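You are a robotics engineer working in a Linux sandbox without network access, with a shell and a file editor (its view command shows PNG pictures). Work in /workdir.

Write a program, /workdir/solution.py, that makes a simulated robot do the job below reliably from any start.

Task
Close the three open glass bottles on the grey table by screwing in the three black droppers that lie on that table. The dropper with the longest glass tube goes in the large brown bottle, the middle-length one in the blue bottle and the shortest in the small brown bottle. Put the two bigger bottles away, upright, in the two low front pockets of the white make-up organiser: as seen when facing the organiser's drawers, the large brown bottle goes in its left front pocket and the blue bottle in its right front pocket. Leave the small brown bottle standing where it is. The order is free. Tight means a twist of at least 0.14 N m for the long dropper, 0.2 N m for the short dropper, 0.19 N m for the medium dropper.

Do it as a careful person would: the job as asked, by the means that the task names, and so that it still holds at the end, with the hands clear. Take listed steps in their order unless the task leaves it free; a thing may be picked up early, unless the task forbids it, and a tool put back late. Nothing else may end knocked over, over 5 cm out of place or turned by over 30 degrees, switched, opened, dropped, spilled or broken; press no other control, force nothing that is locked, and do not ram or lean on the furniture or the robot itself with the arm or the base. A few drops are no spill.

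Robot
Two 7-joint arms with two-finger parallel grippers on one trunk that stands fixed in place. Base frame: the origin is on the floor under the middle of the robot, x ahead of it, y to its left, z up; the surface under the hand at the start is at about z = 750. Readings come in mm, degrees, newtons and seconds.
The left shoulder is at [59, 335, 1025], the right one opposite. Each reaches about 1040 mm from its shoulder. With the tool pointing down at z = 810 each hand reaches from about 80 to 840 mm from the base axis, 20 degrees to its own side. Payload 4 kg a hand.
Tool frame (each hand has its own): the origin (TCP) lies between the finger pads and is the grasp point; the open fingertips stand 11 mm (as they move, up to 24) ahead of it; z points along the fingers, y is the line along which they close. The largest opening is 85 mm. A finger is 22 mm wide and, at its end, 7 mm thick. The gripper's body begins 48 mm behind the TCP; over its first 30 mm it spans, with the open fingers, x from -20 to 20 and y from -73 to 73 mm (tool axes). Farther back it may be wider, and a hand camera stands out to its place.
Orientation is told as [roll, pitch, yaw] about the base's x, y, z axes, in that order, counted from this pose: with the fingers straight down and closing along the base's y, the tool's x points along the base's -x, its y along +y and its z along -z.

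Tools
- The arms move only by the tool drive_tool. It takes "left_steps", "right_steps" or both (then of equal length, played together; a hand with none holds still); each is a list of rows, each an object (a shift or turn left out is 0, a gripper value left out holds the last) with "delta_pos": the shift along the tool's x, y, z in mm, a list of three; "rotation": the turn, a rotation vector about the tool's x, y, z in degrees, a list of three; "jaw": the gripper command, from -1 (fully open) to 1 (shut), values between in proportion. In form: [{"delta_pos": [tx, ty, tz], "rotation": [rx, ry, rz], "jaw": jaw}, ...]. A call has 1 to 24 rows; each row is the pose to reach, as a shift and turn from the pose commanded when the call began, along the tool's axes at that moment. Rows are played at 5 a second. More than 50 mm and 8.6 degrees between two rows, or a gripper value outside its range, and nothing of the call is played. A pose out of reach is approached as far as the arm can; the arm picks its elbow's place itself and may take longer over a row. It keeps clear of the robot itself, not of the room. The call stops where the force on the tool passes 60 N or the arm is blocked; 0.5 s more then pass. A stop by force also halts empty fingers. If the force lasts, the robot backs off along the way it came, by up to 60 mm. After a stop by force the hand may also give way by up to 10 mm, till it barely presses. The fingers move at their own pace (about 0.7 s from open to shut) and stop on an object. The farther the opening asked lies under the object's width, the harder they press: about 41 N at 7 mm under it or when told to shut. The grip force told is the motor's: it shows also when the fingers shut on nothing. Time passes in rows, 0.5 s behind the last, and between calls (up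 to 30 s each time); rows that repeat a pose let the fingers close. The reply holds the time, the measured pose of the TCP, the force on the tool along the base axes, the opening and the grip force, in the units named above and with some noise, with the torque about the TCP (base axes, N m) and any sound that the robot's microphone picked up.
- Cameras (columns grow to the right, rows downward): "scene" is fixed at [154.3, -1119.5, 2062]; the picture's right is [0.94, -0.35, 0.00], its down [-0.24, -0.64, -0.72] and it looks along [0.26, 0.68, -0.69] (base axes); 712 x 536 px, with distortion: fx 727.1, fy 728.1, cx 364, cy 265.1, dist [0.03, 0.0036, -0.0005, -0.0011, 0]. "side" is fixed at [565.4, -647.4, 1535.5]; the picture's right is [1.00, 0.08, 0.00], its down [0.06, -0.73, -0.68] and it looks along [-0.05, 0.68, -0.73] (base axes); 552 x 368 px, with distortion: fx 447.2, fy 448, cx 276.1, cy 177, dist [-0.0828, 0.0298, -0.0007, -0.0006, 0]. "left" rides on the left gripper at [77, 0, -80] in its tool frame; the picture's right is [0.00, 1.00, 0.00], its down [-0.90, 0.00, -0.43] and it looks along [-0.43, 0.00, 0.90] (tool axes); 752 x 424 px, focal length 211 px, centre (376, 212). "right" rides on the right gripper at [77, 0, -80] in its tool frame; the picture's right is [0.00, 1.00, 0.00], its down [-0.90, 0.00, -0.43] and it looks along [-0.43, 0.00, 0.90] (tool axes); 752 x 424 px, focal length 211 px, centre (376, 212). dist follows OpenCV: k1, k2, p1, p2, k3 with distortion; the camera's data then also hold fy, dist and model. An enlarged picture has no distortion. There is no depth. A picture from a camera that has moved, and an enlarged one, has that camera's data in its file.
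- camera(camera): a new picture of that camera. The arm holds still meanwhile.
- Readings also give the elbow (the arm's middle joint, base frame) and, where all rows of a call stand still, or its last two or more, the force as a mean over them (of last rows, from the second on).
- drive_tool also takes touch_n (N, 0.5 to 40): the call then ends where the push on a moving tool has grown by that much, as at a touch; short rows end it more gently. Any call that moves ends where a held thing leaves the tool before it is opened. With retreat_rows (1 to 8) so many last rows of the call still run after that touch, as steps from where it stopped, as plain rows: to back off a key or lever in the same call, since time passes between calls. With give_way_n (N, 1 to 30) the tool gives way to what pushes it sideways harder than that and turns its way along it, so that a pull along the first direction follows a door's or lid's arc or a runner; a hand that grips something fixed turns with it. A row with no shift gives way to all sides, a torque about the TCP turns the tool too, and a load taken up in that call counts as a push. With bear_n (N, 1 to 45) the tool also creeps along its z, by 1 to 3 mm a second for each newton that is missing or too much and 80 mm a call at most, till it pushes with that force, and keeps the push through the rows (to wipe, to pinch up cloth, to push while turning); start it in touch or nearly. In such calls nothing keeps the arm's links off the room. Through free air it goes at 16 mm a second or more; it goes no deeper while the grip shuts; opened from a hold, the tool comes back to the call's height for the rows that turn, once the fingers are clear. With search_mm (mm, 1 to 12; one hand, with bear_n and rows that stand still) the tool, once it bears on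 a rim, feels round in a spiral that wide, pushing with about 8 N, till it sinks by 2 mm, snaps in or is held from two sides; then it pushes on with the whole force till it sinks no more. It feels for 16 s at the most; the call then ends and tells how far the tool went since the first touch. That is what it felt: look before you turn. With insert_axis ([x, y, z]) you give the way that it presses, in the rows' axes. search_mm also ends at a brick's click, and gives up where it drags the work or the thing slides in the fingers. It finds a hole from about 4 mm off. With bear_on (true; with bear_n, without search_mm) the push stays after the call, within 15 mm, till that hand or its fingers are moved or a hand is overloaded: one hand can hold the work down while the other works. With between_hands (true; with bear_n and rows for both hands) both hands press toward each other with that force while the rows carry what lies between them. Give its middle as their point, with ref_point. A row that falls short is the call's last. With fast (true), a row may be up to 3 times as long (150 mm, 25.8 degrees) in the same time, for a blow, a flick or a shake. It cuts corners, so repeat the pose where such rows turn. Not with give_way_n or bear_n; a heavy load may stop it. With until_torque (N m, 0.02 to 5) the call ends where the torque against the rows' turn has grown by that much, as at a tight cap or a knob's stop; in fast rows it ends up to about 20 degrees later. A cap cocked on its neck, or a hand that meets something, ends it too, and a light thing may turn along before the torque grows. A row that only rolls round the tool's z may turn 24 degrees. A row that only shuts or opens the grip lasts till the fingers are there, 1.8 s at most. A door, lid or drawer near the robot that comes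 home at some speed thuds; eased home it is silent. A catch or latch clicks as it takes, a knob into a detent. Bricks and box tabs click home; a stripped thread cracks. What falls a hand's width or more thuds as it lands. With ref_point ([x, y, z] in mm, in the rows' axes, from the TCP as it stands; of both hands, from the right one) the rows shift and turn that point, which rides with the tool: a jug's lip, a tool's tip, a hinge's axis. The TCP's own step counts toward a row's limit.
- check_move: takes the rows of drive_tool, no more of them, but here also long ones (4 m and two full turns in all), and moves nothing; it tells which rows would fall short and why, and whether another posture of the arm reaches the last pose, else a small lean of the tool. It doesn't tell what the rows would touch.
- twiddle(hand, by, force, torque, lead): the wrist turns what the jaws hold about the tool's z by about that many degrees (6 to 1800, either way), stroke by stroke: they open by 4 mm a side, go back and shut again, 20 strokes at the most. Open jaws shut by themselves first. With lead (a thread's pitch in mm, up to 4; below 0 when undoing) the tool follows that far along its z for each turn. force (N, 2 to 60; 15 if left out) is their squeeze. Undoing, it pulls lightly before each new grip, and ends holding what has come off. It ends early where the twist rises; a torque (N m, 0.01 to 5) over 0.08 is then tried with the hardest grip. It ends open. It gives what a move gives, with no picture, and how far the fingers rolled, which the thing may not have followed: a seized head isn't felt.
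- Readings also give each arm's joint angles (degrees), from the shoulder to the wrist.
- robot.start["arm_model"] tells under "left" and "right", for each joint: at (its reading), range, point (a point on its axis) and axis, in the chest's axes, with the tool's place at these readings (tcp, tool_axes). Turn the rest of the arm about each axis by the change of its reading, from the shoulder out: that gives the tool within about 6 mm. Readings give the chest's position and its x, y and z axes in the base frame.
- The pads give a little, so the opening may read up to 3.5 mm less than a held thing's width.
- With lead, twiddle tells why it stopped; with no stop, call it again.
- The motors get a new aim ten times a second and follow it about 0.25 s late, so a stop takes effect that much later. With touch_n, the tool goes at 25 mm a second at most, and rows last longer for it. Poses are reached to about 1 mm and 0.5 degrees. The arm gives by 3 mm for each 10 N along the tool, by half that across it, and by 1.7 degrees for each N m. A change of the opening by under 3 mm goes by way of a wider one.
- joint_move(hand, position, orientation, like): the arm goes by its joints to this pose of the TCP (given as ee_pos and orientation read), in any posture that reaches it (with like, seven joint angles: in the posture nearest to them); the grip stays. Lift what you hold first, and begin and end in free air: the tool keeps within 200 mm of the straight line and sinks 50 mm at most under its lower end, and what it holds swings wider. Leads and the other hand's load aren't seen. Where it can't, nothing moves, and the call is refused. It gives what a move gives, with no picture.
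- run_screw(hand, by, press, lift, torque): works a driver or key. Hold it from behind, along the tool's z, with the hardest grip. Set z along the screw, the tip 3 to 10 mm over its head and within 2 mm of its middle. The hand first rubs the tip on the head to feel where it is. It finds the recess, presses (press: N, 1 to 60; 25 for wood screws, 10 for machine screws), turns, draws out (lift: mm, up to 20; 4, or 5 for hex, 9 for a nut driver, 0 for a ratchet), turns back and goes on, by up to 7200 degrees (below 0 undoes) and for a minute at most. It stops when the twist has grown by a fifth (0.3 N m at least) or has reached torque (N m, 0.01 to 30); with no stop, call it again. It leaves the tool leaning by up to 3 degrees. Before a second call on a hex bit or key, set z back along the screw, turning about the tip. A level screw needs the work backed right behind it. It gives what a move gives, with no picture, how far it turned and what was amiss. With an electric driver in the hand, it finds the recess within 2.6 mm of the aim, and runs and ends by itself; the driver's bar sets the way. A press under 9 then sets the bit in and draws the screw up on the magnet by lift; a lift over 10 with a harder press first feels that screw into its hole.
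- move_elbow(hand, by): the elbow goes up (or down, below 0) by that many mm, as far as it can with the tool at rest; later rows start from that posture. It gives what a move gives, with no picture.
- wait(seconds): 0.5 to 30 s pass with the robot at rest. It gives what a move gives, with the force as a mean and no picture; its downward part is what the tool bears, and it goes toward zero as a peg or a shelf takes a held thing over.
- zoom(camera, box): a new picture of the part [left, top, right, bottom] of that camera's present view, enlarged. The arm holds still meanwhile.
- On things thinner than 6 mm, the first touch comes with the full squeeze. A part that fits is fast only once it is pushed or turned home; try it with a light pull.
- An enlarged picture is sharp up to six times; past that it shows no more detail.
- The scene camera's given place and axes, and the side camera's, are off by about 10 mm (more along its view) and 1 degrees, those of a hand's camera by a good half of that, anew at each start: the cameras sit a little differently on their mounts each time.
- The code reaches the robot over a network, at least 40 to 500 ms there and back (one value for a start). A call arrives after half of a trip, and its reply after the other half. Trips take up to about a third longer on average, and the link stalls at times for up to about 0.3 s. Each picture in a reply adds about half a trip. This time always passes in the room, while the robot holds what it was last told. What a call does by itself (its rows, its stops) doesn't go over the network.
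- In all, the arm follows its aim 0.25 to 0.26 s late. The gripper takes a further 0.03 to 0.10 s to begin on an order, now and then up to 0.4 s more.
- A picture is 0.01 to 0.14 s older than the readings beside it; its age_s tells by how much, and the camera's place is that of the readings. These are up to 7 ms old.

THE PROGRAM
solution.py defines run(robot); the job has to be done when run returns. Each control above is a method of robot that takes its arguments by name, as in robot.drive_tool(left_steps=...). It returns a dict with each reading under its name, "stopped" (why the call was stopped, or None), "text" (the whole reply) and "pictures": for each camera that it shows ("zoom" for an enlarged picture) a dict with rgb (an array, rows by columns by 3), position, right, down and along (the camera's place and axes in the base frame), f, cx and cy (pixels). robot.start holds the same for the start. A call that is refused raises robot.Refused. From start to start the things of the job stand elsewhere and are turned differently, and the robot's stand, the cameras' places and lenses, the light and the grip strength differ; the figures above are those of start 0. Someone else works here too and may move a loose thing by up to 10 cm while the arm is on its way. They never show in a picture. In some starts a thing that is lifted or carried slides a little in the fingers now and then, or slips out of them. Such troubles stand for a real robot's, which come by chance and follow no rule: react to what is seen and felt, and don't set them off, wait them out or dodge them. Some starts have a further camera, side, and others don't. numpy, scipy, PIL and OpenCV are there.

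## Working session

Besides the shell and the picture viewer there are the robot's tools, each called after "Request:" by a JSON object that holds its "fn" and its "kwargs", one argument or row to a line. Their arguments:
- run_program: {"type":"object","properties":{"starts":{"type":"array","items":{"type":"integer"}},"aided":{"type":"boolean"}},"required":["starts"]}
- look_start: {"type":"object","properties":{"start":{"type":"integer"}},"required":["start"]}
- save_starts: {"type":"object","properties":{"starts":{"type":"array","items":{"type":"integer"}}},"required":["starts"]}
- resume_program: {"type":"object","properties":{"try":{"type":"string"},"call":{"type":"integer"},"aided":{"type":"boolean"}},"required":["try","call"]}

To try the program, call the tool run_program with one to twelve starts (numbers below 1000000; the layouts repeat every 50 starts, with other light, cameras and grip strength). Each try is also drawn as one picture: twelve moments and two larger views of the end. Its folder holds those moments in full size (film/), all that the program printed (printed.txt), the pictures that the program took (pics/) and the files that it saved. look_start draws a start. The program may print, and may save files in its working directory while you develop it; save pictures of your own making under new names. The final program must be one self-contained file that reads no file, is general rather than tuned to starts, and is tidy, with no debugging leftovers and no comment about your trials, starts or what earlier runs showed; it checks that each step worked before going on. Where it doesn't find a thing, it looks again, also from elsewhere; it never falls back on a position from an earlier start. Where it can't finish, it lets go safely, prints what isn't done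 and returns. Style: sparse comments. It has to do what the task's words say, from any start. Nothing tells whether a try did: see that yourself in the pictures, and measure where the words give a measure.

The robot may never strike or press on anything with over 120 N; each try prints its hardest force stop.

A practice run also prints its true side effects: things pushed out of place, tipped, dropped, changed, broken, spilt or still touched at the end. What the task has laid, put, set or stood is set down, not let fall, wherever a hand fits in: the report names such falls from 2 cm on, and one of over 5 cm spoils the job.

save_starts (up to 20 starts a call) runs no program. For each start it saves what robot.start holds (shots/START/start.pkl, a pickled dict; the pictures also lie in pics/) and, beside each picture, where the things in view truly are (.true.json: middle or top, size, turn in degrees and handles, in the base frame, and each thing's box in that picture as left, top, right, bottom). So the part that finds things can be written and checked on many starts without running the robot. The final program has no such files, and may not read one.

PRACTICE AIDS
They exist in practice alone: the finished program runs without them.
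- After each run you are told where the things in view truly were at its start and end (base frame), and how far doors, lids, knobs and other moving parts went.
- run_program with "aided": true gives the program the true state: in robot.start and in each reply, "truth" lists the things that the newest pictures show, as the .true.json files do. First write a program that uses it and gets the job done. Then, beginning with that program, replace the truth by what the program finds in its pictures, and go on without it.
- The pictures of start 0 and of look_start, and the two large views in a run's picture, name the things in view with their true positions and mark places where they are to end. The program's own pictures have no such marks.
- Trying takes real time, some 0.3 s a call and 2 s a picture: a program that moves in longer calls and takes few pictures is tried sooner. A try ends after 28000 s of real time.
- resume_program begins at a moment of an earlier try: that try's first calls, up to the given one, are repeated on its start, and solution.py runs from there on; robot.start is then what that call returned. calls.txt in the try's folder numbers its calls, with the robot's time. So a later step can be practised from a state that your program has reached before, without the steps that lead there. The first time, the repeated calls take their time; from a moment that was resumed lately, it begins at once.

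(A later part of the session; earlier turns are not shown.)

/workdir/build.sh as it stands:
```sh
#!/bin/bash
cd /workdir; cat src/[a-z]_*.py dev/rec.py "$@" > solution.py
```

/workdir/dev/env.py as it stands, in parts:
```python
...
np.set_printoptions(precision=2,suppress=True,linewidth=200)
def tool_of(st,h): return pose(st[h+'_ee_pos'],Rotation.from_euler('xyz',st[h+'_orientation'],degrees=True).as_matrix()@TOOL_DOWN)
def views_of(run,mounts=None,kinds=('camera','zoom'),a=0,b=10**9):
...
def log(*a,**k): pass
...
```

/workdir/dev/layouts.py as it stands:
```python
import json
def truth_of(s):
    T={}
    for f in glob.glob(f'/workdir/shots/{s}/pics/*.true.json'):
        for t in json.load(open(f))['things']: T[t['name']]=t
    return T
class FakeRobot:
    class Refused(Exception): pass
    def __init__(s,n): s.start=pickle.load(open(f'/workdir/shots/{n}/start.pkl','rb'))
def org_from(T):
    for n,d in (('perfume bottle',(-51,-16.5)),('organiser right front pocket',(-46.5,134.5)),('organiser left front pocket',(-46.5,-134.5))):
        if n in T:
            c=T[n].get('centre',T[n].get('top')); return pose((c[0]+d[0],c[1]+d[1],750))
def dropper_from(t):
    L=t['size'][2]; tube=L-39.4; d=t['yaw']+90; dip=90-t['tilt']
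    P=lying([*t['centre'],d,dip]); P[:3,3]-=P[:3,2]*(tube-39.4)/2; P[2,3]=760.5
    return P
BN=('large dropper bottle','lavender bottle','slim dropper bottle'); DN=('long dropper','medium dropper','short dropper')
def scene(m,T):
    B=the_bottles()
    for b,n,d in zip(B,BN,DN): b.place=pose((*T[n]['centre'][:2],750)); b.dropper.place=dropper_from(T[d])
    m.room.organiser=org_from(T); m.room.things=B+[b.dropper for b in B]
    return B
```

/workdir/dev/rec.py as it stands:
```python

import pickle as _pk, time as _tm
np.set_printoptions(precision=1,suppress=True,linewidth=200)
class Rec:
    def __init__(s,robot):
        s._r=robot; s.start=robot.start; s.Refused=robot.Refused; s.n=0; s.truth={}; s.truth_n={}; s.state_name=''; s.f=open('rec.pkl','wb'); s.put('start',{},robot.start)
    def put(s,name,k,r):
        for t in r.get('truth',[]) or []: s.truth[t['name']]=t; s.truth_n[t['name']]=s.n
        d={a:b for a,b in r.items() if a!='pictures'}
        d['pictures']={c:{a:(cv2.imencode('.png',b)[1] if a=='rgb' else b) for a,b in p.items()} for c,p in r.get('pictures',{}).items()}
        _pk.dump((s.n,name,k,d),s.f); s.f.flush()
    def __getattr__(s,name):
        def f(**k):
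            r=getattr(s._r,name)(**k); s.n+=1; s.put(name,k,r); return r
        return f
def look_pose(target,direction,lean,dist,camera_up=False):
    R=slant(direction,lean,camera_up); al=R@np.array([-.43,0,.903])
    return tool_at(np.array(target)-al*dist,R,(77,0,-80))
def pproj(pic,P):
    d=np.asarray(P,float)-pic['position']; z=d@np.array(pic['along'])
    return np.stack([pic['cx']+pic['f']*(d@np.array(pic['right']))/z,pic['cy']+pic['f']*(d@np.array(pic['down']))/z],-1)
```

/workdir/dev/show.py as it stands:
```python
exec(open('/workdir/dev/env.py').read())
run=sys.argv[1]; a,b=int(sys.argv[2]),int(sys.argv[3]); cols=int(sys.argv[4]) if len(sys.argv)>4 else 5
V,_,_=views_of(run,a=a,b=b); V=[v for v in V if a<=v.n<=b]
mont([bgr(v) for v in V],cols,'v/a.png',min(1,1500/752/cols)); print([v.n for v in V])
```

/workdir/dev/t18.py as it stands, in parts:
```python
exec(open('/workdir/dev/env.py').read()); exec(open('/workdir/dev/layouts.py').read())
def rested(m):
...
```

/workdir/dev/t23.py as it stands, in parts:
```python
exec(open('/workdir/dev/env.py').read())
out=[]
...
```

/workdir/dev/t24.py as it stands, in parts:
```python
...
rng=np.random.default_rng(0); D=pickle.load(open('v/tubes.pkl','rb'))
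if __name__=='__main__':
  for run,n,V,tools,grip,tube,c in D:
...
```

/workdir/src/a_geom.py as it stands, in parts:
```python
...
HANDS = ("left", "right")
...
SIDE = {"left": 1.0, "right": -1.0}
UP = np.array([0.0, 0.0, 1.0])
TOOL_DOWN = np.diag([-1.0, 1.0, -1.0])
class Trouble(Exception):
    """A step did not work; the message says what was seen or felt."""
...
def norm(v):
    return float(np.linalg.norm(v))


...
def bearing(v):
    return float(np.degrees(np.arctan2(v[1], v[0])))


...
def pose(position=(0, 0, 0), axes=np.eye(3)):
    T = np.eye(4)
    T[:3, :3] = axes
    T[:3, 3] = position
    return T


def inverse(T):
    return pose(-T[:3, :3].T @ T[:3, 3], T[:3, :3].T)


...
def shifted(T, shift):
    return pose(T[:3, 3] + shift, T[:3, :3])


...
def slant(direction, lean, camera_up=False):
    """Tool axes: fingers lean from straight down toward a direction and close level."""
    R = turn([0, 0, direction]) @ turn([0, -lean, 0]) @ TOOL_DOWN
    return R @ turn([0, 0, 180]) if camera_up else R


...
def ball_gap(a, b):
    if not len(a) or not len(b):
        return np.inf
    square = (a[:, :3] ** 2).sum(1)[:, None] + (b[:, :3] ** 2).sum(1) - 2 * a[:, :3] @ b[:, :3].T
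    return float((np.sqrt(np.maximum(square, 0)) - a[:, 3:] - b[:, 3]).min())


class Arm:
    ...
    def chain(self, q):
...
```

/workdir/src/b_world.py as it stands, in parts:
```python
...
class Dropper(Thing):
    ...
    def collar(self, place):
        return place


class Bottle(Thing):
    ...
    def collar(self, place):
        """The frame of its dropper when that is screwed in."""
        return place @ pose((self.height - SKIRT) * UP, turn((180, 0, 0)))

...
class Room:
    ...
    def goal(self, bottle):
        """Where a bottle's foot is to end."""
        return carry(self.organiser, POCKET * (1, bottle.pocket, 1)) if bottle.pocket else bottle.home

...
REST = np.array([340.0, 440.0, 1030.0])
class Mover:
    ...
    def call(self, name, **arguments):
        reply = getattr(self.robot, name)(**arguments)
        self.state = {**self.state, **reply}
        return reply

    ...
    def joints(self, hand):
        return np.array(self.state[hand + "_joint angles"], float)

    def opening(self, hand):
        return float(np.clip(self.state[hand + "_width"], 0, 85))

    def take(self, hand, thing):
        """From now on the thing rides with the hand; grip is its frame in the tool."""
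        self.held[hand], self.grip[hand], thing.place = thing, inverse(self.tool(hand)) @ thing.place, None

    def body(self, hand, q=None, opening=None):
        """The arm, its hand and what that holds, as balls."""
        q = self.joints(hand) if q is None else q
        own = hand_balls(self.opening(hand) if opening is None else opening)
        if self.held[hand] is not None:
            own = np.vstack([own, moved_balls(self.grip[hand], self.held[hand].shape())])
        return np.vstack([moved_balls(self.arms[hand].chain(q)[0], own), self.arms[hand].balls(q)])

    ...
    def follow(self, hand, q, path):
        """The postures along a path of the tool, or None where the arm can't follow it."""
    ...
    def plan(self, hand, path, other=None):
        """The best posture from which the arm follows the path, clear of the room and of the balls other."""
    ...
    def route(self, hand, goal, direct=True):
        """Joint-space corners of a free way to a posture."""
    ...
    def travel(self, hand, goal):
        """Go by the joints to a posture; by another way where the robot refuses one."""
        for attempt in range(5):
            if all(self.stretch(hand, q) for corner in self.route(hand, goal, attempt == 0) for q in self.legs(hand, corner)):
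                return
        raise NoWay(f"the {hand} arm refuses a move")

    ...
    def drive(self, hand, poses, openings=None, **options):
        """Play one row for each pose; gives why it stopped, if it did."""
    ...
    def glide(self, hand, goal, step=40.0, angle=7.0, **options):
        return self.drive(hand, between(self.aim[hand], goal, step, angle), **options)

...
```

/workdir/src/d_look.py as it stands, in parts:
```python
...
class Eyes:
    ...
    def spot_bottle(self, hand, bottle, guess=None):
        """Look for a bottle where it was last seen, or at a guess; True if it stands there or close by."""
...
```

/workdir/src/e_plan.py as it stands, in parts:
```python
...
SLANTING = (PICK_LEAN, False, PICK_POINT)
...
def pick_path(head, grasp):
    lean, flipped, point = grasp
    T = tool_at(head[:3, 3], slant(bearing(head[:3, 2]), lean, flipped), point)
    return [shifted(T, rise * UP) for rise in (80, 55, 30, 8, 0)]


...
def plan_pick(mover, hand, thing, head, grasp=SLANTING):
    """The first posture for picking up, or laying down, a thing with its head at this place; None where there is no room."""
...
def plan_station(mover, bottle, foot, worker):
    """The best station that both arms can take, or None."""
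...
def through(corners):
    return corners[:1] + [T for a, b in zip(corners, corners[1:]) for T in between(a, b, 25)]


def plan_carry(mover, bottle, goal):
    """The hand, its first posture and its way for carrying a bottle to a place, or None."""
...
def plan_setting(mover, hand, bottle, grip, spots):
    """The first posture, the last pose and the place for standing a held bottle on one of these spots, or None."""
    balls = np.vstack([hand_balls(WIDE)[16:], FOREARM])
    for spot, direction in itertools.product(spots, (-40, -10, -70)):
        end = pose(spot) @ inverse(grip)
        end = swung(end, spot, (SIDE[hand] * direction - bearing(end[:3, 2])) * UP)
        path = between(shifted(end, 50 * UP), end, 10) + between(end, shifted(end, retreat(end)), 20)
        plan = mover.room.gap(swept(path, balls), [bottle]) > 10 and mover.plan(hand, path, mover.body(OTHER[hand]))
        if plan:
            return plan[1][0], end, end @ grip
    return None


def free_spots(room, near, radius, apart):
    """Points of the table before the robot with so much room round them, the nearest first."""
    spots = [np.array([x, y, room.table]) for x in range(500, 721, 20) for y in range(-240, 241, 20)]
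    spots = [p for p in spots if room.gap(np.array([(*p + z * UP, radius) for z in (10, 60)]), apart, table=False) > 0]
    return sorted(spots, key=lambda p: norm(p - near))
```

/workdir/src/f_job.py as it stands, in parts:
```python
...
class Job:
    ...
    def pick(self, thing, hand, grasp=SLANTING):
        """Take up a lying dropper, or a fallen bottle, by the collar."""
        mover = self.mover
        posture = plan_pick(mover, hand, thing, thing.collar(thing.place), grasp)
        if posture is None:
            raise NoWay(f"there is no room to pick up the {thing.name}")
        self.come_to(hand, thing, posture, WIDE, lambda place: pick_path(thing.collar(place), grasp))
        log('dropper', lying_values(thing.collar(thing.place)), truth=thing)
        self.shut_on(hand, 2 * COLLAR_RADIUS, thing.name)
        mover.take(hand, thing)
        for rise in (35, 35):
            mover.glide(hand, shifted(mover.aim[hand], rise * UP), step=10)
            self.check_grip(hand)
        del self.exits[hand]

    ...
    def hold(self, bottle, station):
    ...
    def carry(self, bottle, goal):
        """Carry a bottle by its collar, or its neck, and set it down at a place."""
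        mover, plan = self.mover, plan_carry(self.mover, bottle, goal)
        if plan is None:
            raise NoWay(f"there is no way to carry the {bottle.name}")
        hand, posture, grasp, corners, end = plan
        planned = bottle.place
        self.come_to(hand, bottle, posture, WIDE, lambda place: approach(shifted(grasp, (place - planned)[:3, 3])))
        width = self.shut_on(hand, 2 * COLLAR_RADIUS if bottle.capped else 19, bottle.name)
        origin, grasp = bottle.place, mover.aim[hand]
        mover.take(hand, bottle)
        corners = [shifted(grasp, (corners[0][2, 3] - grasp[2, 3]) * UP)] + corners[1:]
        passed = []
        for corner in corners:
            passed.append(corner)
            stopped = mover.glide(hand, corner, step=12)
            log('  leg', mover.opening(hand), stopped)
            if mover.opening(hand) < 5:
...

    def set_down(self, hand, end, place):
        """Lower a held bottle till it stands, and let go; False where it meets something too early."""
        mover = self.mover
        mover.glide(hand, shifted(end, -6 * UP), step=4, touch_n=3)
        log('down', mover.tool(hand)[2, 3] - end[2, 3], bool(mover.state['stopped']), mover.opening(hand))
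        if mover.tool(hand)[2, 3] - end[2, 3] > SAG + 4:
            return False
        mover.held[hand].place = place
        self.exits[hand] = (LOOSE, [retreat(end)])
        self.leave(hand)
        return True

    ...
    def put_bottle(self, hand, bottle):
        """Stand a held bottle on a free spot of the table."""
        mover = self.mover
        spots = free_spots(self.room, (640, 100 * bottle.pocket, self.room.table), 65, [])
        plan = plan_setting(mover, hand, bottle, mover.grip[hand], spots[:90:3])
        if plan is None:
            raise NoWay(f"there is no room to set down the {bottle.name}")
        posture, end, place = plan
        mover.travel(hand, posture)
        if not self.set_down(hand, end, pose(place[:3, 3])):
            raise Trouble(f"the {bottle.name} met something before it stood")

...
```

```bash
cd /workdir; python - <<'E'
from dev.sub import sub
s=open('/workdir/src/f_job.py').read()
i=s.index('        origin, grasp = bottle.place, mover.aim[hand]'); j=s.index('    def set_down')
s=s[:i]+'''        grasp = mover.aim[hand]
        mover.take(hand, bottle)
        back = [grasp]  # the way back to the last place with free table below
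        for corner in [shifted(grasp, (corners[0] - grasp)[2, 3] * UP)] + corners[1:]:
            stopped = mover.glide(hand, corner, step=10)
            log('  leg', mover.opening(hand), stopped)
            if mover.opening(hand) < 5:
                raise Trouble(f"the {bottle.name} has slipped out of the {hand} hand")
            if stopped:
                break
            over_goal = norm((corner - end)[:2, 3]) < 1
            back = [corner] + (back if over_goal else [])
            if mover.opening(hand) < width - 2 and not over_goal:
                break
        else:
            if self.set_down(hand, end):
                mover.call("wait", seconds=0.5)
                if not self.eyes.spot_bottle(hand, bottle):
                    raise Trouble(f"the {bottle.name} does not stand where it was set down")
                return
        mover.drive(hand, through([mover.aim[hand]] + back), touch_n=6)
        self.set_down(hand, shifted(mover.aim[hand], (grasp - mover.aim[hand])[2, 3] * UP))
        raise Trouble(f"the {bottle.name} could not be carried")

'''+s[j:]
open('/workdir/src/f_job.py','w').write(s)
sub('src/f_job.py',
("    def set_down(self, hand, end, place):","    def set_down(self, hand, end):"),
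("        mover.held[hand].place = place\n","        mover.held[hand].place = pose((end @ mover.grip[hand])[:3, 3])\n"),
('''        posture, end, place = plan
        mover.travel(hand, posture)
        if not self.set_down(hand, end, pose(place[:3, 3])):''','''        posture, end = plan
        mover.travel(hand, posture)
        if not self.set_down(hand, end):'''),
('''        mover.take(hand, thing)
''','''        mover.take(hand, thing)
        mover.grip[hand][1, 3] -= thing.collar(mover.grip[hand])[1, 3]
'''))
sub('src/e_plan.py',
("            return plan[1][0], end, end @ grip","            return plan[1][0], end"),
("The first posture, the last pose and the place for","The first posture and the last pose for"),
("    spots = [np.array([x, y, room.table]) for x in range(500, 721, 20) for y in range(-240, 241, 20)]","    spots = [carry(room.organiser, (x, y, 0)) for x in range(-290, -69, 20) for y in range(-200, 241, 20)]"))
E
cat > dev/t25.py <<'E'
exec(open('/workdir/dev/env.py').read()); exec(open('/workdir/dev/layouts.py').read())
def put(m,h,q):
    T=m.arms[h].chain(q)[0]
    m.state={**m.state,h+'_joint angles':q,h+'_ee_pos':T[:3,3],h+'_orientation':Rotation.from_matrix(T[:3,:3]@TOOL_DOWN).as_euler('xyz',degrees=True)}
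def rested(m):
    for h in HANDS:
        put(m,h,m.plan(h,[pose(REST*(1,SIDE[h],1),slant(SIDE[h]*50,0))])[1][0]); m.state[h+'_width']=10
def nroute(m,h,q):
    try: n=len(m.route(h,q))
    except NoWay: n='X'
    put(m,h,q); return n
if __name__=='__main__':
  for s in range(int(sys.argv[1]),30,2):
    T=truth_of(s)
    if org_from(T) is None or any(n not in T for n in BN+DN): continue
    J=Job(FakeRobot(s)); m=J.mover; B=scene(m,T); o=f'{s:2d}'; t=time.time()
    for b in B:
        rested(m); d=b.dropper
        opts=sorted([x for x in (plan_station(m,b,b.place[:3,3],w) for w in HANDS) if x],key=lambda x:-x.ease)
        st=next((x for x in opts if plan_pick(m,x.worker,d,d.place) is not None),None)
        if st is None: o+=f' | none {len(opts)}'
        else:
            w=st.worker; m.state[w+'_width']=21; a=nroute(m,w,plan_pick(m,w,d,d.place))
            P=pick_path(d.place,SLANTING); m.held[w]=d; m.grip[w]=inverse(P[-1])@d.place; d.place=None
            put(m,w,m.follow(w,m.joints(w),[P[0]])[-1]); c=nroute(m,w,st.working); m.state[st.holder+'_width']=2*b.radius+14
            e=nroute(m,st.holder,st.holding); g=ball_gap(m.body('left'),m.body('right')); m.held[w]=None
            o+=f' | {w[0]} {st.hold[0]:3.0f} {st.first:3.0f} {st.stroke:.0f} e{st.ease:2.0f} {a}{c}{e} g{g:.0f}'
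        b.capped=True; d.place=None; rested(m)
        if b.pocket:
            p=plan_carry(m,b,m.room.goal(b)); o+=' -' if p is None else f' {p[0][0]}{bearing(p[2][:3,2]):.0f},{bearing(p[4][:3,2]):.0f},{p[4][2,2]:.1f},{len(p[3])}'
            b.place=pose(m.room.goal(b))
    print(o,round(time.time()-t),flush=True)
E
(OMP_NUM_THREADS=1 python dev/t25.py 0 > /tmp/o0.txt 2>&1 &  OMP_NUM_THREADS=1 python dev/t25.py 1 > /tmp/o1.txt 2>&1; wait); sort -n /tmp/o0.txt /tmp/o1.txt
```

```text
 0 | r -60  80 60 e36 113 g63 l-18,-18,-0.7,4 | l  60 -20 60 e34 122 g88 r6,6,-0.7,4 | l  70 -20 60 e25 111 g92 11
 1 | r -60  80 60 e38 112 g63 l-18,-18,-0.7,4 | l  70 -20 60 e33 122 g95 r6,6,-0.7,4 | l  70 -50 40 e32 111 g101 8
 2 | r -60  80 60 e36 112 g63 r-12,-12,-0.7,4 | l  70 -10 60 e38 111 g88 r6,6,-0.7,4 | l  60 -20 50 e23 111 g84 7
 3 | r -60  80 60 e38 112 g63 l-18,-18,-0.7,4 | l  60 -20 60 e35 122 g88 r6,6,-0.7,4 | l  70 -50 40 e32 111 g101 7
 5 | r -50  90 60 e34 112 g63 l-18,-18,-0.7,4 | l  60 -20 60 e34 132 g88 r6,6,-0.7,4 | l  70 -20 60 e25 113 g92 7
 6 | r -50  90 60 e37 112 g63 l-18,-18,-0.7,4 | r -40 100 60 e37 121 g56 r6,6,-0.7,4 | l  80 -40 60 e35 111 g105 7
 8 | r -50  90 60 e38 112 g63 l-18,-18,-0.7,4 | l  70 -20 60 e38 122 g95 l6,6,-0.7,4 | l  80 -40 60 e35 111 g105 8
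10 | r -70  70 60 e38 111 g63 l-18,-18,-0.7,4 | l  70 -20 60 e34 122 g95 r6,6,-0.7,4 | l  80 -40 60 e35 111 g105 7
11 | r -50  90 60 e37 112 g63 l-18,-18,-0.7,4 | r -50  90 60 e38 121 g56 r6,6,-0.7,4 | l  80 -30 60 e30 111 g101 7
12 | r -60  80 60 e38 112 g63 l-18,-18,-0.7,4 | l  70 -20 60 e34 122 g95 r6,6,-0.7,4 | l  80 -40 60 e36 111 g105 8
13 | r -50  90 60 e35 122 g63 l-18,-18,-0.7,4 | l  50 -30 60 e34 121 g88 r6,6,-0.7,4 | l  70 -50 40 e30 131 g102 8
14 | r -60  80 60 e37 112 g63 l-18,-18,-0.7,4 | l  60 -20 60 e38 112 g88 r6,6,-0.7,4 | l  80 -40 40 e30 111 g102 6
15 | r -50  90 60 e38 112 g63 l-18,-18,-0.7,4 | r -40 100 60 e36 121 g56 r6,6,-0.7,4 | l  80 -40 60 e35 111 g105 8
16 | r -50  90 60 e37 112 g63 l-18,-18,-0.7,4 | l  60 -20 60 e34 132 g88 r6,6,-0.7,4 | l  80 -40 60 e35 111 g105 8
17 | r -60  80 60 e35 122 g63 r-18,-18,-0.7,4 | l  60 -20 60 e38 122 g88 r6,6,-0.7,4 | l  80 -40 50 e32 111 g105 7
19 | r -60  80 60 e38 112 g63 l-18,-18,-0.7,4 | l  70 -20 60 e33 122 g95 r6,6,-0.7,4 | l  60 -50 40 e28 112 g97 7
20 | r -60  80 60 e34 112 g63 l-18,-18,-0.7,4 | l  50 -30 60 e34 121 g88 r6,6,-0.7,4 | l  50 -30 60 e23 112 g84 7
21 | r -50  90 60 e37 122 g63 r-18,-18,-0.7,4 | l  60 -20 60 e36 122 g88 r6,6,-0.7,4 | l  70 -50 40 e30 111 g102 7
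22 | l  60 -20 60 e30 122 g92 l-18,-18,-0.7,4 | l  60 -20 60 e34 132 g88 r6,6,-0.7,4 | l  70 -50 30 e29 111 g96 7
23 | r -50  90 60 e35 122 g63 l-18,-18,-0.7,4 | l  50 -30 60 e32 121 g88 r6,6,-0.7,4 | l  80 -40 60 e37 111 g105 8
24 | r -60  80 60 e37 112 g63 l-18,-18,-0.7,4 | l  50 -30 60 e36 121 g88 r6,6,-0.7,4 | l  80 -40 50 e33 111 g105 7
25 | r -50  90 60 e37 112 g63 l-18,-18,-0.7,4 | l  70 -20 60 e33 122 g95 r6,6,-0.7,4 | l  70 -40 60 e30 111 g101 7
27 | r -50  90 60 e37 122 g63 r-18,-18,-0.7,4 | l  50 -30 60 e37 121 g88 r6,6,-0.7,4 | l  70 -40 50 e28 111 g101 7
28 | r -50  90 60 e38 112 g63 l-18,-18,-0.7,4 | r -50  90 60 e36 121 g56 r6,6,-0.7,4 | l  80 -40 60 e35 111 g105 7
29 | r -60  80 60 e35 122 g63 l-18,-18,-0.7,4 | l  50 -30 60 e33 121 g88 r6,6,-0.7,4 | l  80 -40 60 e37 111 g105 7
```

```bash
cd /workdir; ./build.sh dev/x_j.py; python -m pyflakes solution.py 2>/dev/null | head; python -c "import ast;ast.parse(open('/workdir/solution.py').read())"
```

```text
(no output)
```

Request:
{"fn": "run_program", "kwargs": {
  "starts": [13,15,16,6,18,19,20,21,22,23],
  "aided": true
}}

```text
start 13: the program ran to its end; ended at 1081 s after 698 calls; force stops 0; side effects: none; picture: runs/023_start13/film.png
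truly, at the start (base frame, mm): large dropper bottle middle [662.0, 24.0, 805.0], turned -175.0 degrees; lavender bottle middle [618.0, -199.0, 789.0], turned 108.0 degrees; slim dropper bottle middle [676.0, -118.0, 779.0], turned -20.0 degrees; organiser right front pocket top [809.0, -294.0, 757.0], turned -90.0 degrees; medium dropper middle [479.0, -180.0, 760.0], turned -90.0 degrees; long dropper middle [496.0, 160.0, 758.0], turned -90.0 degrees; short dropper middle [534.0, 15.0, 761.0], turned 165.0 degrees; perfume cap middle [813.0, -143.0, 909.0], turned -82.0 degrees; perfume bottle middle [813.0, -143.0, 861.0], turned -82.0 degrees
truly, at the end (base frame, mm): large dropper bottle middle [810.0, -21.0, 812.0], turned -176.0 degrees; lavender bottle middle [810.0, -295.0, 796.0], turned 120.0 degrees; slim dropper bottle middle [677.0, -118.0, 779.0], turned -23.0 degrees; organiser right front pocket top [809.0, -294.0, 757.0], turned -90.0 degrees; glass stirring rod middle [565.0, -700.0, 753.0], turned -82.0 degrees
truly, parts that move: organiser lid turns from 0 (shut) to 67 (open) degrees: -0 at the start, -0 to -0 on the way, -0 at the end; swivel mirror turns from 0 (shut) to 180 (open) degrees: 124.1 at the start, 124.1 to 124.2 on the way, 124.2 at the end; organiser top drawer slides from 0 (shut) to 140 (open) mm: 0 at the start, 0 to 0 on the way, 0 at the end; organiser bottom drawer slides from 0 (shut) to 140 (open) mm: 0 at the start, 0 to 0 on the way, 0 at the end; oil pump slides from 0 (shut) to 15 (open) mm: -0 at the start, -0 to -0 on the way, -0 at the end
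402 679s TROUBLE the blue bottle could not be carried
698 1080s END [(True, True), (True, True), (True, True)]

start 15: the program ran to its end; ended at 993 s after 569 calls; force stops 0; side effects: none; picture: runs/023_start15/film.png
truly, at the start (base frame, mm): large dropper bottle middle [712.0, 97.0, 805.0], turned 56.0 degrees; lavender bottle middle [660.0, -115.0, 789.0], turned -62.0 degrees; slim dropper bottle middle [713.0, 4.0, 779.0], turned -169.0 degrees; organiser left front pocket top [859.0, 94.0, 757.0], turned -90.0 degrees; organiser right front pocket top [859.0, -175.0, 757.0], turned -90.0 degrees; medium dropper middle [530.0, -130.0, 760.0], turned -90.0 degrees; long dropper middle [546.0, 210.0, 758.0], turned -90.0 degrees; short dropper middle [584.0, 65.0, 761.0], turned 165.0 degrees; perfume cap middle [863.0, -24.0, 909.0], turned -82.0 degrees
truly, at the end (base frame, mm): large dropper bottle middle [856.0, 98.0, 812.0], turned 54.0 degrees; lavender bottle middle [858.0, -176.0, 796.0], turned -62.0 degrees; slim dropper bottle middle [713.0, 5.0, 779.0], turned -174.0 degrees; organiser left front pocket top [859.0, 94.0, 757.0], turned -90.0 degrees; organiser right front pocket top [859.0, -175.0, 757.0], turned -90.0 degrees; glass stirring rod middle [615.0, -650.0, 753.0], turned -82.0 degrees
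truly, parts that move: organiser lid turns from 0 (shut) to 67 (open) degrees: -0 at the start, -0 to -0 on the way, -0 at the end; organiser top drawer slides from 0 (shut) to 140 (open) mm: 0 at the start, 0 to 0 on the way, 0 at the end; swivel mirror turns from 0 (shut) to 180 (open) degrees: 124.1 at the start, 124.1 to 124.2 on the way, 124.2 at the end; organiser bottom drawer slides from 0 (shut) to 140 (open) mm: 0 at the start, 0 to 0 on the way, 0 at the end
569 993s END [(True, True), (True, True), (True, True)]

start 16: the program ran to its end; ended at 1167 s after 583 calls; force stops 0; side effects: none; picture: runs/023_start16/film.png
truly, at the start (base frame, mm): large dropper bottle middle [717.0, 156.0, 805.0], turned 135.0 degrees; lavender bottle middle [672.0, -117.0, 789.0], turned -67.0 degrees; slim dropper bottle middle [713.0, 58.0, 779.0], turned 164.0 degrees; organiser left front pocket top [859.0, 153.0, 757.0], turned -90.0 degrees; long dropper middle [546.0, 160.0, 758.0], turned -90.0 degrees; medium dropper middle [529.0, -180.0, 760.0], turned -90.0 degrees; short dropper middle [584.0, 15.0, 761.0], turned 165.0 degrees
truly, at the end (base frame, mm): large dropper bottle middle [860.0, 157.0, 812.0], turned 135.0 degrees; lavender bottle middle [860.0, -117.0, 796.0], turned -69.0 degrees; slim dropper bottle middle [714.0, 58.0, 779.0], turned 162.0 degrees; organiser left front pocket top [859.0, 153.0, 757.0], turned -90.0 degrees; organiser right front pocket top [859.0, -116.0, 757.0], turned -90.0 degrees
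truly, parts that move: organiser lid turns from 0 (shut) to 67 (open) degrees: -0 at the start, -0 to -0 on the way, -0 at the end; organiser top drawer slides from 0 (shut) to 140 (open) mm: 0 at the start, 0 to 0 on the way, 0 at the end; organiser bottom drawer slides from 0 (shut) to 140 (open) mm: 0 at the start, 0 to 0 on the way, 0 at the end; swivel mirror turns from 0 (shut) to 180 (open) degrees: 124.1 at the start, 124.1 to 124.2 on the way, 124.2 at the end; oil pump slides from 0 (shut) to 15 (open) mm: -0 at the start, -0 to -0 on the way, -0 at the end
523 973s TROUBLE there is no way to carry the large brown bottle
535 1012s TROUBLE there is no way to carry the large brown bottle
547 1051s TROUBLE there is no way to carry the large brown bottle
559 1090s TROUBLE there is no way to carry the large brown bottle
583 1166s END [(True, False), (True, True), (True, True)]

start 6: the program ran to its end; ended at 988 s after 562 calls; force stops 0; side effects: none; picture: runs/023_start6/film.png
truly, at the start (base frame, mm): large dropper bottle middle [731.0, 102.0, 805.0], turned 55.0 degrees; lavender bottle middle [690.0, -163.0, 789.0], turned 26.0 degrees; slim dropper bottle middle [711.0, -54.0, 779.0], turned -33.0 degrees; organiser left front pocket top [859.0, 54.0, 757.0], turned -90.0 degrees; organiser right front pocket top [859.0, -215.0, 757.0], turned -90.0 degrees; medium dropper middle [530.0, -130.0, 760.0], turned -90.0 degrees; long dropper middle [546.0, 210.0, 758.0], turned -90.0 degrees; short dropper middle [584.0, 65.0, 761.0], turned 165.0 degrees
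truly, at the end (base frame, mm): large dropper bottle middle [859.0, 57.0, 812.0], turned 54.0 degrees; lavender bottle middle [857.0, -215.0, 796.0], turned 25.0 degrees; slim dropper bottle middle [713.0, -55.0, 779.0], turned -33.0 degrees; organiser left front pocket top [859.0, 54.0, 757.0], turned -90.0 degrees; organiser right front pocket top [859.0, -215.0, 757.0], turned -90.0 degrees; glass stirring rod middle [615.0, -650.0, 753.0], turned -82.0 degrees
truly, parts that move: organiser lid turns from 0 (shut) to 67 (open) degrees: -0 at the start, -0 to -0 on the way, -0 at the end; organiser top drawer slides from 0 (shut) to 140 (open) mm: 0 at the start, 0 to 0 on the way, 0 at the end; swivel mirror turns from 0 (shut) to 180 (open) degrees: 124.1 at the start, 124.1 to 124.2 on the way, 124.2 at the end; organiser bottom drawer slides from 0 (shut) to 140 (open) mm: 0 at the start, 0 to 0 on the way, 0 at the end
562 988s END [(True, True), (True, True), (True, True)]

start 18: the program ran to its end; ended at 911 s after 514 calls; force stops 0; side effects: none; picture: runs/023_start18/film.png
truly, at the start (base frame, mm): large dropper bottle middle [706.0, 137.0, 805.0], turned -87.0 degrees; lavender bottle middle [680.0, -104.0, 789.0], turned -90.0 degrees; slim dropper bottle middle [709.0, 50.0, 779.0], turned -169.0 degrees; long dropper middle [546.0, 160.0, 758.0], turned -90.0 degrees; medium dropper middle [529.0, -180.0, 760.0], turned -90.0 degrees; short dropper middle [584.0, 15.0, 761.0], turned 165.0 degrees; perfume cap middle [864.0, 31.0, 909.0], turned -82.0 degrees
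truly, at the end (base frame, mm): large dropper bottle middle [858.0, 153.0, 812.0], turned -88.0 degrees; lavender bottle middle [856.0, -122.0, 796.0], turned -91.0 degrees; slim dropper bottle middle [710.0, 50.0, 779.0], turned -174.0 degrees; organiser right front pocket top [859.0, -120.0, 757.0], turned -90.0 degrees
truly, parts that move: organiser lid turns from 0 (shut) to 67 (open) degrees: -0 at the start, -0 to -0 on the way, -0 at the end; organiser top drawer slides from 0 (shut) to 140 (open) mm: 0 at the start, 0 to 0 on the way, 0 at the end; swivel mirror turns from 0 (shut) to 180 (open) degrees: 124.1 at the start, 124.1 to 124.2 on the way, 124.2 at the end; organiser bottom drawer slides from 0 (shut) to 140 (open) mm: 0 at the start, 0 to 0 on the way, 0 at the end; oil pump slides from 0 (shut) to 15 (open) mm: -0 at the start, -0 to -0 on the way, -0 at the end
514 910s END [(True, True), (True, True), (True, True)]

start 19: the program ran to its end; ended at 953 s after 532 calls; force stops 0; side effects: none; picture: runs/023_start19/film.png
truly, at the start (base frame, mm): large dropper bottle middle [731.0, 185.0, 805.0], turned 177.0 degrees; lavender bottle middle [680.0, -53.0, 789.0], turned -90.0 degrees; slim dropper bottle middle [742.0, 127.0, 779.0], turned 135.0 degrees; medium dropper middle [529.0, -180.0, 760.0], turned -90.0 degrees; long dropper middle [546.0, 160.0, 758.0], turned -90.0 degrees; short dropper middle [584.0, 15.0, 761.0], turned 165.0 degrees; perfume cap middle [864.0, 82.0, 909.0], turned -82.0 degrees; perfume bottle middle [864.0, 82.0, 861.0], turned -82.0 degrees; organiser lid middle [893.0, 66.0, 870.0], turned to -0.0 degrees (shut 0.0, open 67.0); organiser top drawer middle [896.0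, 66.0, 830.0], slid to 0.0 (shut 0.0, open 140.0)
truly, at the end (base frame, mm): large dropper bottle middle [859.0, 203.0, 812.0], turned 177.0 degrees; lavender bottle middle [859.0, -69.0, 796.0], turned -92.0 degrees; slim dropper bottle middle [743.0, 127.0, 779.0], turned 135.0 degrees; organiser right front pocket top [859.0, -69.0, 757.0], turned -90.0 degrees
truly, parts that move: organiser lid turns from 0 (shut) to 67 (open) degrees: -0 at the start, -0 to -0 on the way, -0 at the end; organiser top drawer slides from 0 (shut) to 140 (open) mm: 0 at the start, 0 to 0 on the way, 0 at the end; swivel mirror turns from 0 (shut) to 180 (open) degrees: 124.1 at the start, 124.1 to 124.2 on the way, 124.2 at the end; organiser bottom drawer slides from 0 (shut) to 140 (open) mm: 0 at the start, 0 to 0 on the way, 0 at the end
532 953s END [(True, True), (True, True), (True, True)]

start 20: the program ran to its end; ended at 984 s after 533 calls; force stops 0; side effects: none; picture: runs/023_start20/film.png
truly, at the start (base frame, mm): large dropper bottle middle [689.0, 47.0, 805.0], turned 37.0 degrees; lavender bottle middle [648.0, -155.0, 789.0], turned 65.0 degrees; slim dropper bottle middle [703.0, -72.0, 779.0], turned 170.0 degrees; organiser left front pocket top [809.0, 1.0, 757.0], turned -90.0 degrees; medium dropper middle [479.0, -230.0, 760.0], turned -90.0 degrees; long dropper middle [496.0, 110.0, 758.0], turned -90.0 degrees; short dropper middle [534.0, -35.0, 761.0], turned 165.0 degrees; perfume cap middle [813.0, -117.0, 909.0], turned -82.0 degrees; perfume bottle middle [813.0, -117.0, 861.0], turned -82.0 degrees; organiser lid middle [843.0, -133.0, 870.0], turned to -0.0 degrees (shut 0.0, open 67.0); organiser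 top drawer middle [846.0, -133.0, 830.0], slid to 0.0 (shut 0.0, open 140.0); swivel mirror middle [896.0, -133.0, 988.0], turned to 124.1 degrees (shut 0.0, open 180.0); organiser bottom drawer middle [846.0, -133.0, 773.0], slid to 0.0 (shut 0.0, open 140.0)
truly, at the end (base frame, mm): large dropper bottle middle [808.0, 6.0, 812.0], turned 36.0 degrees; lavender bottle middle [806.0, -264.0, 796.0], turned 65.0 degrees; slim dropper bottle middle [704.0, -74.0, 779.0], turned 169.0 degrees; organiser left front pocket top [809.0, 1.0, 757.0], turned -90.0 degrees; organiser right front pocket top [809.0, -268.0, 757.0], turned -90.0 degrees
truly, parts that move: organiser lid turns from 0 (shut) to 67 (open) degrees: -0 at the start, -0 to -0 on the way, -0 at the end; organiser top drawer slides from 0 (shut) to 140 (open) mm: 0 at the start, 0 to 0 on the way, 0 at the end; swivel mirror turns from 0 (shut) to 180 (open) degrees: 124.1 at the start, 124.1 to 124.2 on the way, 124.2 at the end; organiser bottom drawer slides from 0 (shut) to 140 (open) mm: 0 at the start, 0 to 0 on the way, 0 at the end; oil pump slides from 0 (shut) to 15 (open) mm: -0 at the start, -0 to -0 on the way, -0 at the end
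533 984s END [(True, True), (True, True), (True, True)]

start 21: the program ran to its end; ended at 1077 s after 635 calls; force stops 0; side effects: none; picture: runs/023_start21/film.png
truly, at the start (base frame, mm): large dropper bottle middle [688.0, 4.0, 805.0], turned 150.0 degrees; lavender bottle middle [660.0, -200.0, 789.0], turned -19.0 degrees; slim dropper bottle middle [676.0, -109.0, 779.0], turned -20.0 degrees; organiser right front pocket top [809.0, -285.0, 757.0], turned -90.0 degrees; medium dropper middle [479.0, -230.0, 760.0], turned -90.0 degrees; long dropper middle [496.0, 110.0, 758.0], turned -90.0 degrees; short dropper middle [534.0, -35.0, 761.0], turned 165.0 degrees; perfume cap middle [813.0, -134.0, 909.0], turned -82.0 degrees; perfume bottle middle [813.0, -134.0, 861.0], turned -82.0 degrees; organiser lid middle [843.0, -150.0, 870.0], turned to -0.0 degrees (shut 0.0, open 67.0); organiser top drawer middle [846.0, -150.0, 830.0], slid to 0.0 (shut 0.0, open 140.0); swivel mirror middle [896.0, -150.0, 988.0], turned to 124.1 degrees (shut 0.0, open 180.0)
truly, at the end (base frame, mm): large dropper bottle middle [810.0, -12.0, 812.0], turned 147.0 degrees; lavender bottle middle [811.0, -287.0, 796.0], turned -18.0 degrees; slim dropper bottle middle [676.0, -111.0, 779.0], turned -24.0 degrees; organiser right front pocket top [809.0, -285.0, 757.0], turned -90.0 degrees
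truly, parts that move: organiser lid turns from 0 (shut) to 67 (open) degrees: -0 at the start, -0 to -0 on the way, -0 at the end; organiser top drawer slides from 0 (shut) to 140 (open) mm: 0 at the start, 0 to 0 on the way, 0 at the end; swivel mirror turns from 0 (shut) to 180 (open) degrees: 124.1 at the start, 124.1 to 124.2 on the way, 124.2 at the end; organiser bottom drawer slides from 0 (shut) to 140 (open) mm: 0 at the start, 0 to 0 on the way, 0 at the end
635 1077s END [(True, True), (True, True), (True, True)]

start 22: the program ran to its end; ended at 1128 s after 652 calls; force stops 0; side effects: none; picture: runs/023_start22/film.png
truly, at the start (base frame, mm): large dropper bottle middle [784.0, 261.0, 805.0], turned -59.0 degrees; lavender bottle middle [754.0, -19.0, 789.0], turned 105.0 degrees; slim dropper bottle middle [780.0, 133.0, 779.0], turned -44.0 degrees; organiser left front pocket top [909.0, 214.0, 757.0], turned -90.0 degrees; organiser right front pocket top [909.0, -55.0, 757.0], turned -90.0 degrees; medium dropper middle [580.0, -130.0, 760.0], turned -90.0 degrees; long dropper middle [596.0, 210.0, 758.0], turned -90.0 degrees; short dropper middle [634.0, 65.0, 761.0], turned 165.0 degrees
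truly, at the end (base frame, mm): large dropper bottle middle [907.0, 217.0, 812.0], turned -59.0 degrees; lavender bottle middle [908.0, -56.0, 796.0], turned 104.0 degrees; slim dropper bottle middle [781.0, 132.0, 779.0], turned -45.0 degrees; organiser left front pocket top [909.0, 214.0, 757.0], turned -90.0 degrees; organiser right front pocket top [909.0, -55.0, 757.0], turned -90.0 degrees
truly, parts that move: organiser lid turns from 0 (shut) to 67 (open) degrees: -0 at the start, -0 to -0 on the way, -0 at the end; organiser top drawer slides from 0 (shut) to 140 (open) mm: 0 at the start, 0 to 0 on the way, 0 at the end; swivel mirror turns from 0 (shut) to 180 (open) degrees: 124.1 at the start, 124.1 to 124.2 on the way, 124.2 at the end; organiser bottom drawer slides from 0 (shut) to 140 (open) mm: 0 at the start, 0 to 0 on the way, 0 at the end; oil pump slides from 0 (shut) to 15 (open) mm: -0 at the start, -0 to -0 on the way, -0 at the end
651 1127s END [(True, True), (True, True), (True, True)]

start 23: the program ran to its end; ended at 995 s after 589 calls; force stops 0; side effects: none; picture: runs/023_start23/film.png
truly, at the start (base frame, mm): large dropper bottle middle [664.0, 28.0, 805.0], turned 68.0 degrees; lavender bottle middle [614.0, -154.0, 789.0], turned 163.0 degrees; slim dropper bottle middle [657.0, -63.0, 779.0], turned -31.0 degrees; organiser right front pocket top [809.0, -223.0, 757.0], turned -90.0 degrees; long dropper middle [496.0, 160.0, 758.0], turned -90.0 degrees; short dropper middle [534.0, 15.0, 761.0], turned 165.0 degrees; medium dropper middle [479.0, -180.0, 760.0], turned -90.0 degrees; perfume cap middle [813.0, -72.0, 909.0], turned -82.0 degrees
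truly, at the end (base frame, mm): large dropper bottle middle [809.0, 50.0, 812.0], turned 62.0 degrees; lavender bottle middle [808.0, -223.0, 796.0], turned 163.0 degrees; slim dropper bottle middle [657.0, -63.0, 779.0], turned -30.0 degrees; organiser right front pocket top [809.0, -223.0, 757.0], turned -90.0 degrees; glass stirring rod middle [565.0, -700.0, 753.0], turned -82.0 degrees
truly, parts that move: organiser lid turns from 0 (shut) to 67 (open) degrees: -0 at the start, -0 to -0 on the way, -0 at the end; organiser top drawer slides from 0 (shut) to 140 (open) mm: 0 at the start, 0 to 0 on the way, 0 at the end; swivel mirror turns from 0 (shut) to 180 (open) degrees: 124.1 at the start, 124.1 to 124.2 on the way, 124.2 at the end; organiser bottom drawer slides from 0 (shut) to 140 (open) mm: 0 at the start, 0 to 0 on the way, 0 at the end; oil pump slides from 0 (shut) to 15 (open) mm: -0 at the start, -0 to -0 on the way, -0 at the end
235 396s TROUBLE the large brown bottle could not be carried
589 995s END [(True, True), (True, True), (True, True)]
```

```bash
cd /workdir; awk '$1>=500 && $1<=525' runs/023_start16/log.txt | cut -c1-170; grep -B6 -A3 TROUBLE runs/023_start13/log.txt runs/023_start23/log.txt -h| cut -c1-150; grep -c refused runs/023*/log.txt | tr '\n' ' '; for f in runs/023*/log.txt; do echo $f $(grep -E "tube in|collar" $f | awk '{print $3}' | uniq -c | awk '{printf "%s%s ",$1,substr($2,1,1)}') $(grep twist $f | sed 's/.*\[\(.*\)\] |.*/\1/' | awk '{m=0; for(i=1;i<=NF;i++) if($i>m) m=$i; printf "%s/%s/%d ",m,$NF,NF}'); done
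```

```text
500 930s   spot small brown bottle left [707.8  57.2 749.9] 44.6 |T500 [714.0, 58.0, 779.0] y162.0 t0
501 930s   spot small brown bottle left [854.8  14.2 749.9] 9.6 |T501 [714.0, 58.0, 779.0] y162.0 t0
502 930s   spot small brown bottle left [530.3 497.1 749.9] 38.8 |T502 [714.0, 58.0, 779.0] y162.0 t0
514 955s   spot small brown bottle left [860.9  21.1 749.9] 9.4 |T514 [714.0, 58.0, 779.0] y162.0 t0
515 955s   spot small brown bottle left [775.   18.6 749.9] 1.1 |T515 [714.0, 58.0, 779.0] y162.0 t0
521 966s   spot small brown bottle left [925.6 115.5 749.9] 13.6 |T521 [714.0, 58.0, 779.0] y162.0 t0
522 966s   spot small brown bottle left [713.8  57.  749.9] 87.1 |T522 [714.0, 58.0, 779.0] y162.0 t0
522 966s step large brown bottle
523 973s TROUBLE there is no way to carry the large brown bottle
381 634s step blue bottle
389 661s   spot blue bottle right [ 618.9 -199.4  750. ] 67.3 |T389 [619.0, -199.0, 789.0] y107.0 t0
392 664s   spot blue bottle right [ 619.1 -199.3  750. ] 77.7 |T392 [619.0, -199.0, 789.0] y107.0 t0
397 671s   leg 21.6 None
398 674s   leg 11.6 None
400 676s down 27.0 True 11.6
402 679s TROUBLE the blue bottle could not be carried
the blue bottle could not be carried
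409 702s   spot large brown bottle left [810.4 -20.2 757. ] 50.7 |T409 [810.0, -21.0, 812.0] y-176.0 t0
410 702s   spot blue bottle left [ 799.2 -288.4  757. ] 14.7 |T410 [710.0, -297.0, 789.0] y120.0 t0
--
213 350s step large brown bottle
222 379s   spot large brown bottle left [663.3  27.8 750. ] 67.4 |T222 [664.0, 28.0, 805.0] y68.0 t0
225 381s   spot large brown bottle left [663.2  28.  750. ] 68.6 |T225 [664.0, 28.0, 805.0] y68.0 t0
230 388s   leg 21.2 None
231 390s   leg 11.7 None
233 393s down 25.5 True 11.7
235 396s TROUBLE the large brown bottle could not be carried
the large brown bottle could not be carried
243 419s   spot large brown bottle left [798.6  39.4 757. ] 0.3 |T243 [704.0, 51.0, 805.0] y62.0 t0
244 419s   spot large brown bottle left [703.3  51.3 750. ] 74.3 |T244 [704.0, 51.0, 805.0] y62.0 t0
runs/023_start13/log.txt:0 runs/023_start15/log.txt:0 runs/023_start16/log.txt:0 runs/023_start18/log.txt:0 runs/023_start19/log.txt:0 runs/023_start20/log.txt:0 runs/023_start21/log.txt:0 runs/023_start22/log.txt:1 runs/023_start23/log.txt:0 runs/023_start6/log.txt:0 runs/023_start13/log.txt 1t 1c 1t 1c 1t 1c 28.4/28.4/5 32./32./4 31.8/31.8/3
runs/023_start15/log.txt 1t 2c 1t 1c 1t 1c 24.5/24.5/5 29.2/29.2/1 33.7/33.7/10
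runs/023_start16/log.txt 1t 1c 1t 1c 1t 1c 25.8/25.8/1 30.9/30.9/2 30.8/30.8/4
runs/023_start18/log.txt 1t 1c 1t 1c 1t 1c 25.4/25.4/1 29.3/29.3/3 30.6/30.6/10
runs/023_start19/log.txt 1t 1c 1t 1c 1t 1c 43./43./3 29.4/29.4/2 30.9/30.9/3
runs/023_start20/log.txt 1t 8c 1t 1c 1t 1c 25.1/25.1/1 30.3/30.3/3 30.5/30.5/6
runs/023_start21/log.txt 1t 2c 1t 1c 1t 1c 25.7/25.7/4 29.6/29.6/10 30.5/30.5/10
runs/023_start22/log.txt 1t 1c 1t 1c 1t 1c 31./31./4 29.5/29.5/15 29.6/21.2/15
runs/023_start23/log.txt 1t 3c 1t 1c 1t 1c 25.8/25.8/6 30.3/30.3/5 31.3/31.3/4
runs/023_start6/log.txt 1t 2c 1t 1c 1t 1c 25./25./7 31.6/31.6/1 31./31./6
```

```bash
cd /workdir; awk '$1>=488 && $1<=499' runs/023_start16/log.txt | cut -c1-170;  grep -E "spot large|fallen" runs/023_start16/log.txt | tail -12 | cut -c1-150; python dev/show.py 023_start16 490 499 4; grep "twist" runs/023_start22/log.txt | cut -c1-170
```

```text
496 930s   spot large brown bottle left [861.  156.6 756.9] 49.7 |T496 [860.0, 157.0, 812.0] y135.0 t0
497 930s   spot large brown bottle left [ 887.8 -449.3  749.9] 11.1 |T497 [860.0, 157.0, 812.0] y135.0 t0
498 930s   spot large brown bottle left [872.  159.4 749.9] 54.0 |T498 [860.0, 157.0, 812.0] y135.0 t0
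499 930s   spot blue bottle left [ 860.  -117.9  756.9] 68.7 |T499 [860.0, -117.0, 796.0] y-69.0 t0
541 1030s   spot large brown bottle left [860.9 156.5 756.9] 48.6 |T541 [860.0, 157.0, 812.0] y135.0 t0
542 1030s   spot large brown bottle left [ 895.6 -458.9  749.9] 11.3 |T542 [860.0, 157.0, 812.0] y135.0 t0
543 1030s   spot large brown bottle left [871.7 159.3 749.9] 52.2 |T543 [860.0, 157.0, 812.0] y135.0 t0
553 1069s   spot large brown bottle left [860.9 156.7 756.9] 49.3 |T553 [860.0, 157.0, 812.0] y135.0 t0
554 1069s   spot large brown bottle left [ 896.  -458.8  749.9] 10.9 |T554 [860.0, 157.0, 812.0] y135.0 t0
555 1069s   spot large brown bottle left [871.9 159.5 749.9] 52.4 |T555 [860.0, 157.0, 812.0] y135.0 t0
565 1107s   spot large brown bottle left [860.9 156.5 756.9] 49.8 |T565 [860.0, 157.0, 812.0] y135.0 t0
566 1107s   spot large brown bottle left [ 895.9 -458.9  749.9] 11.2 |T566 [860.0, 157.0, 812.0] y135.0 t0
567 1107s   spot large brown bottle left [871.9 159.4 749.9] 52.5 |T567 [860.0, 157.0, 812.0] y135.0 t0
577 1145s   spot large brown bottle left [861.1 156.7 756.9] 48.0 |T577 [860.0, 157.0, 812.0] y135.0 t0
578 1145s   spot large brown bottle left [ 896.1 -459.2  749.9] 10.9 |T578 [860.0, 157.0, 812.0] y135.0 t0
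579 1145s   spot large brown bottle left [874.4 160.1 749.9] 55.3 |T579 [860.0, 157.0, 812.0] y135.0 t0
[494, 495, 496, 497, 498, 499]
196 382s twist [22.8 23.3 23.1 31. ] |T196 [785.0, 262.0, 823.0] y-20.0 t0
385 693s twist [26.9 27.5 19.9 22.9 20.1 23.2 20.6 17.6 12.9 18.4 15.9 22.7 21.4 25.  29.5] |T385 [756.0, -20.0, 807.0] y-19.0 t0
611 1051s twist [24.1 25.3 26.8 29.6 28.9 27.2 23.6 22.8 25.7 22.6 22.4 16.6 16.5 18.3 21.2] |T611 [781.0, 132.0, 796.0] y-107.0 t0
```

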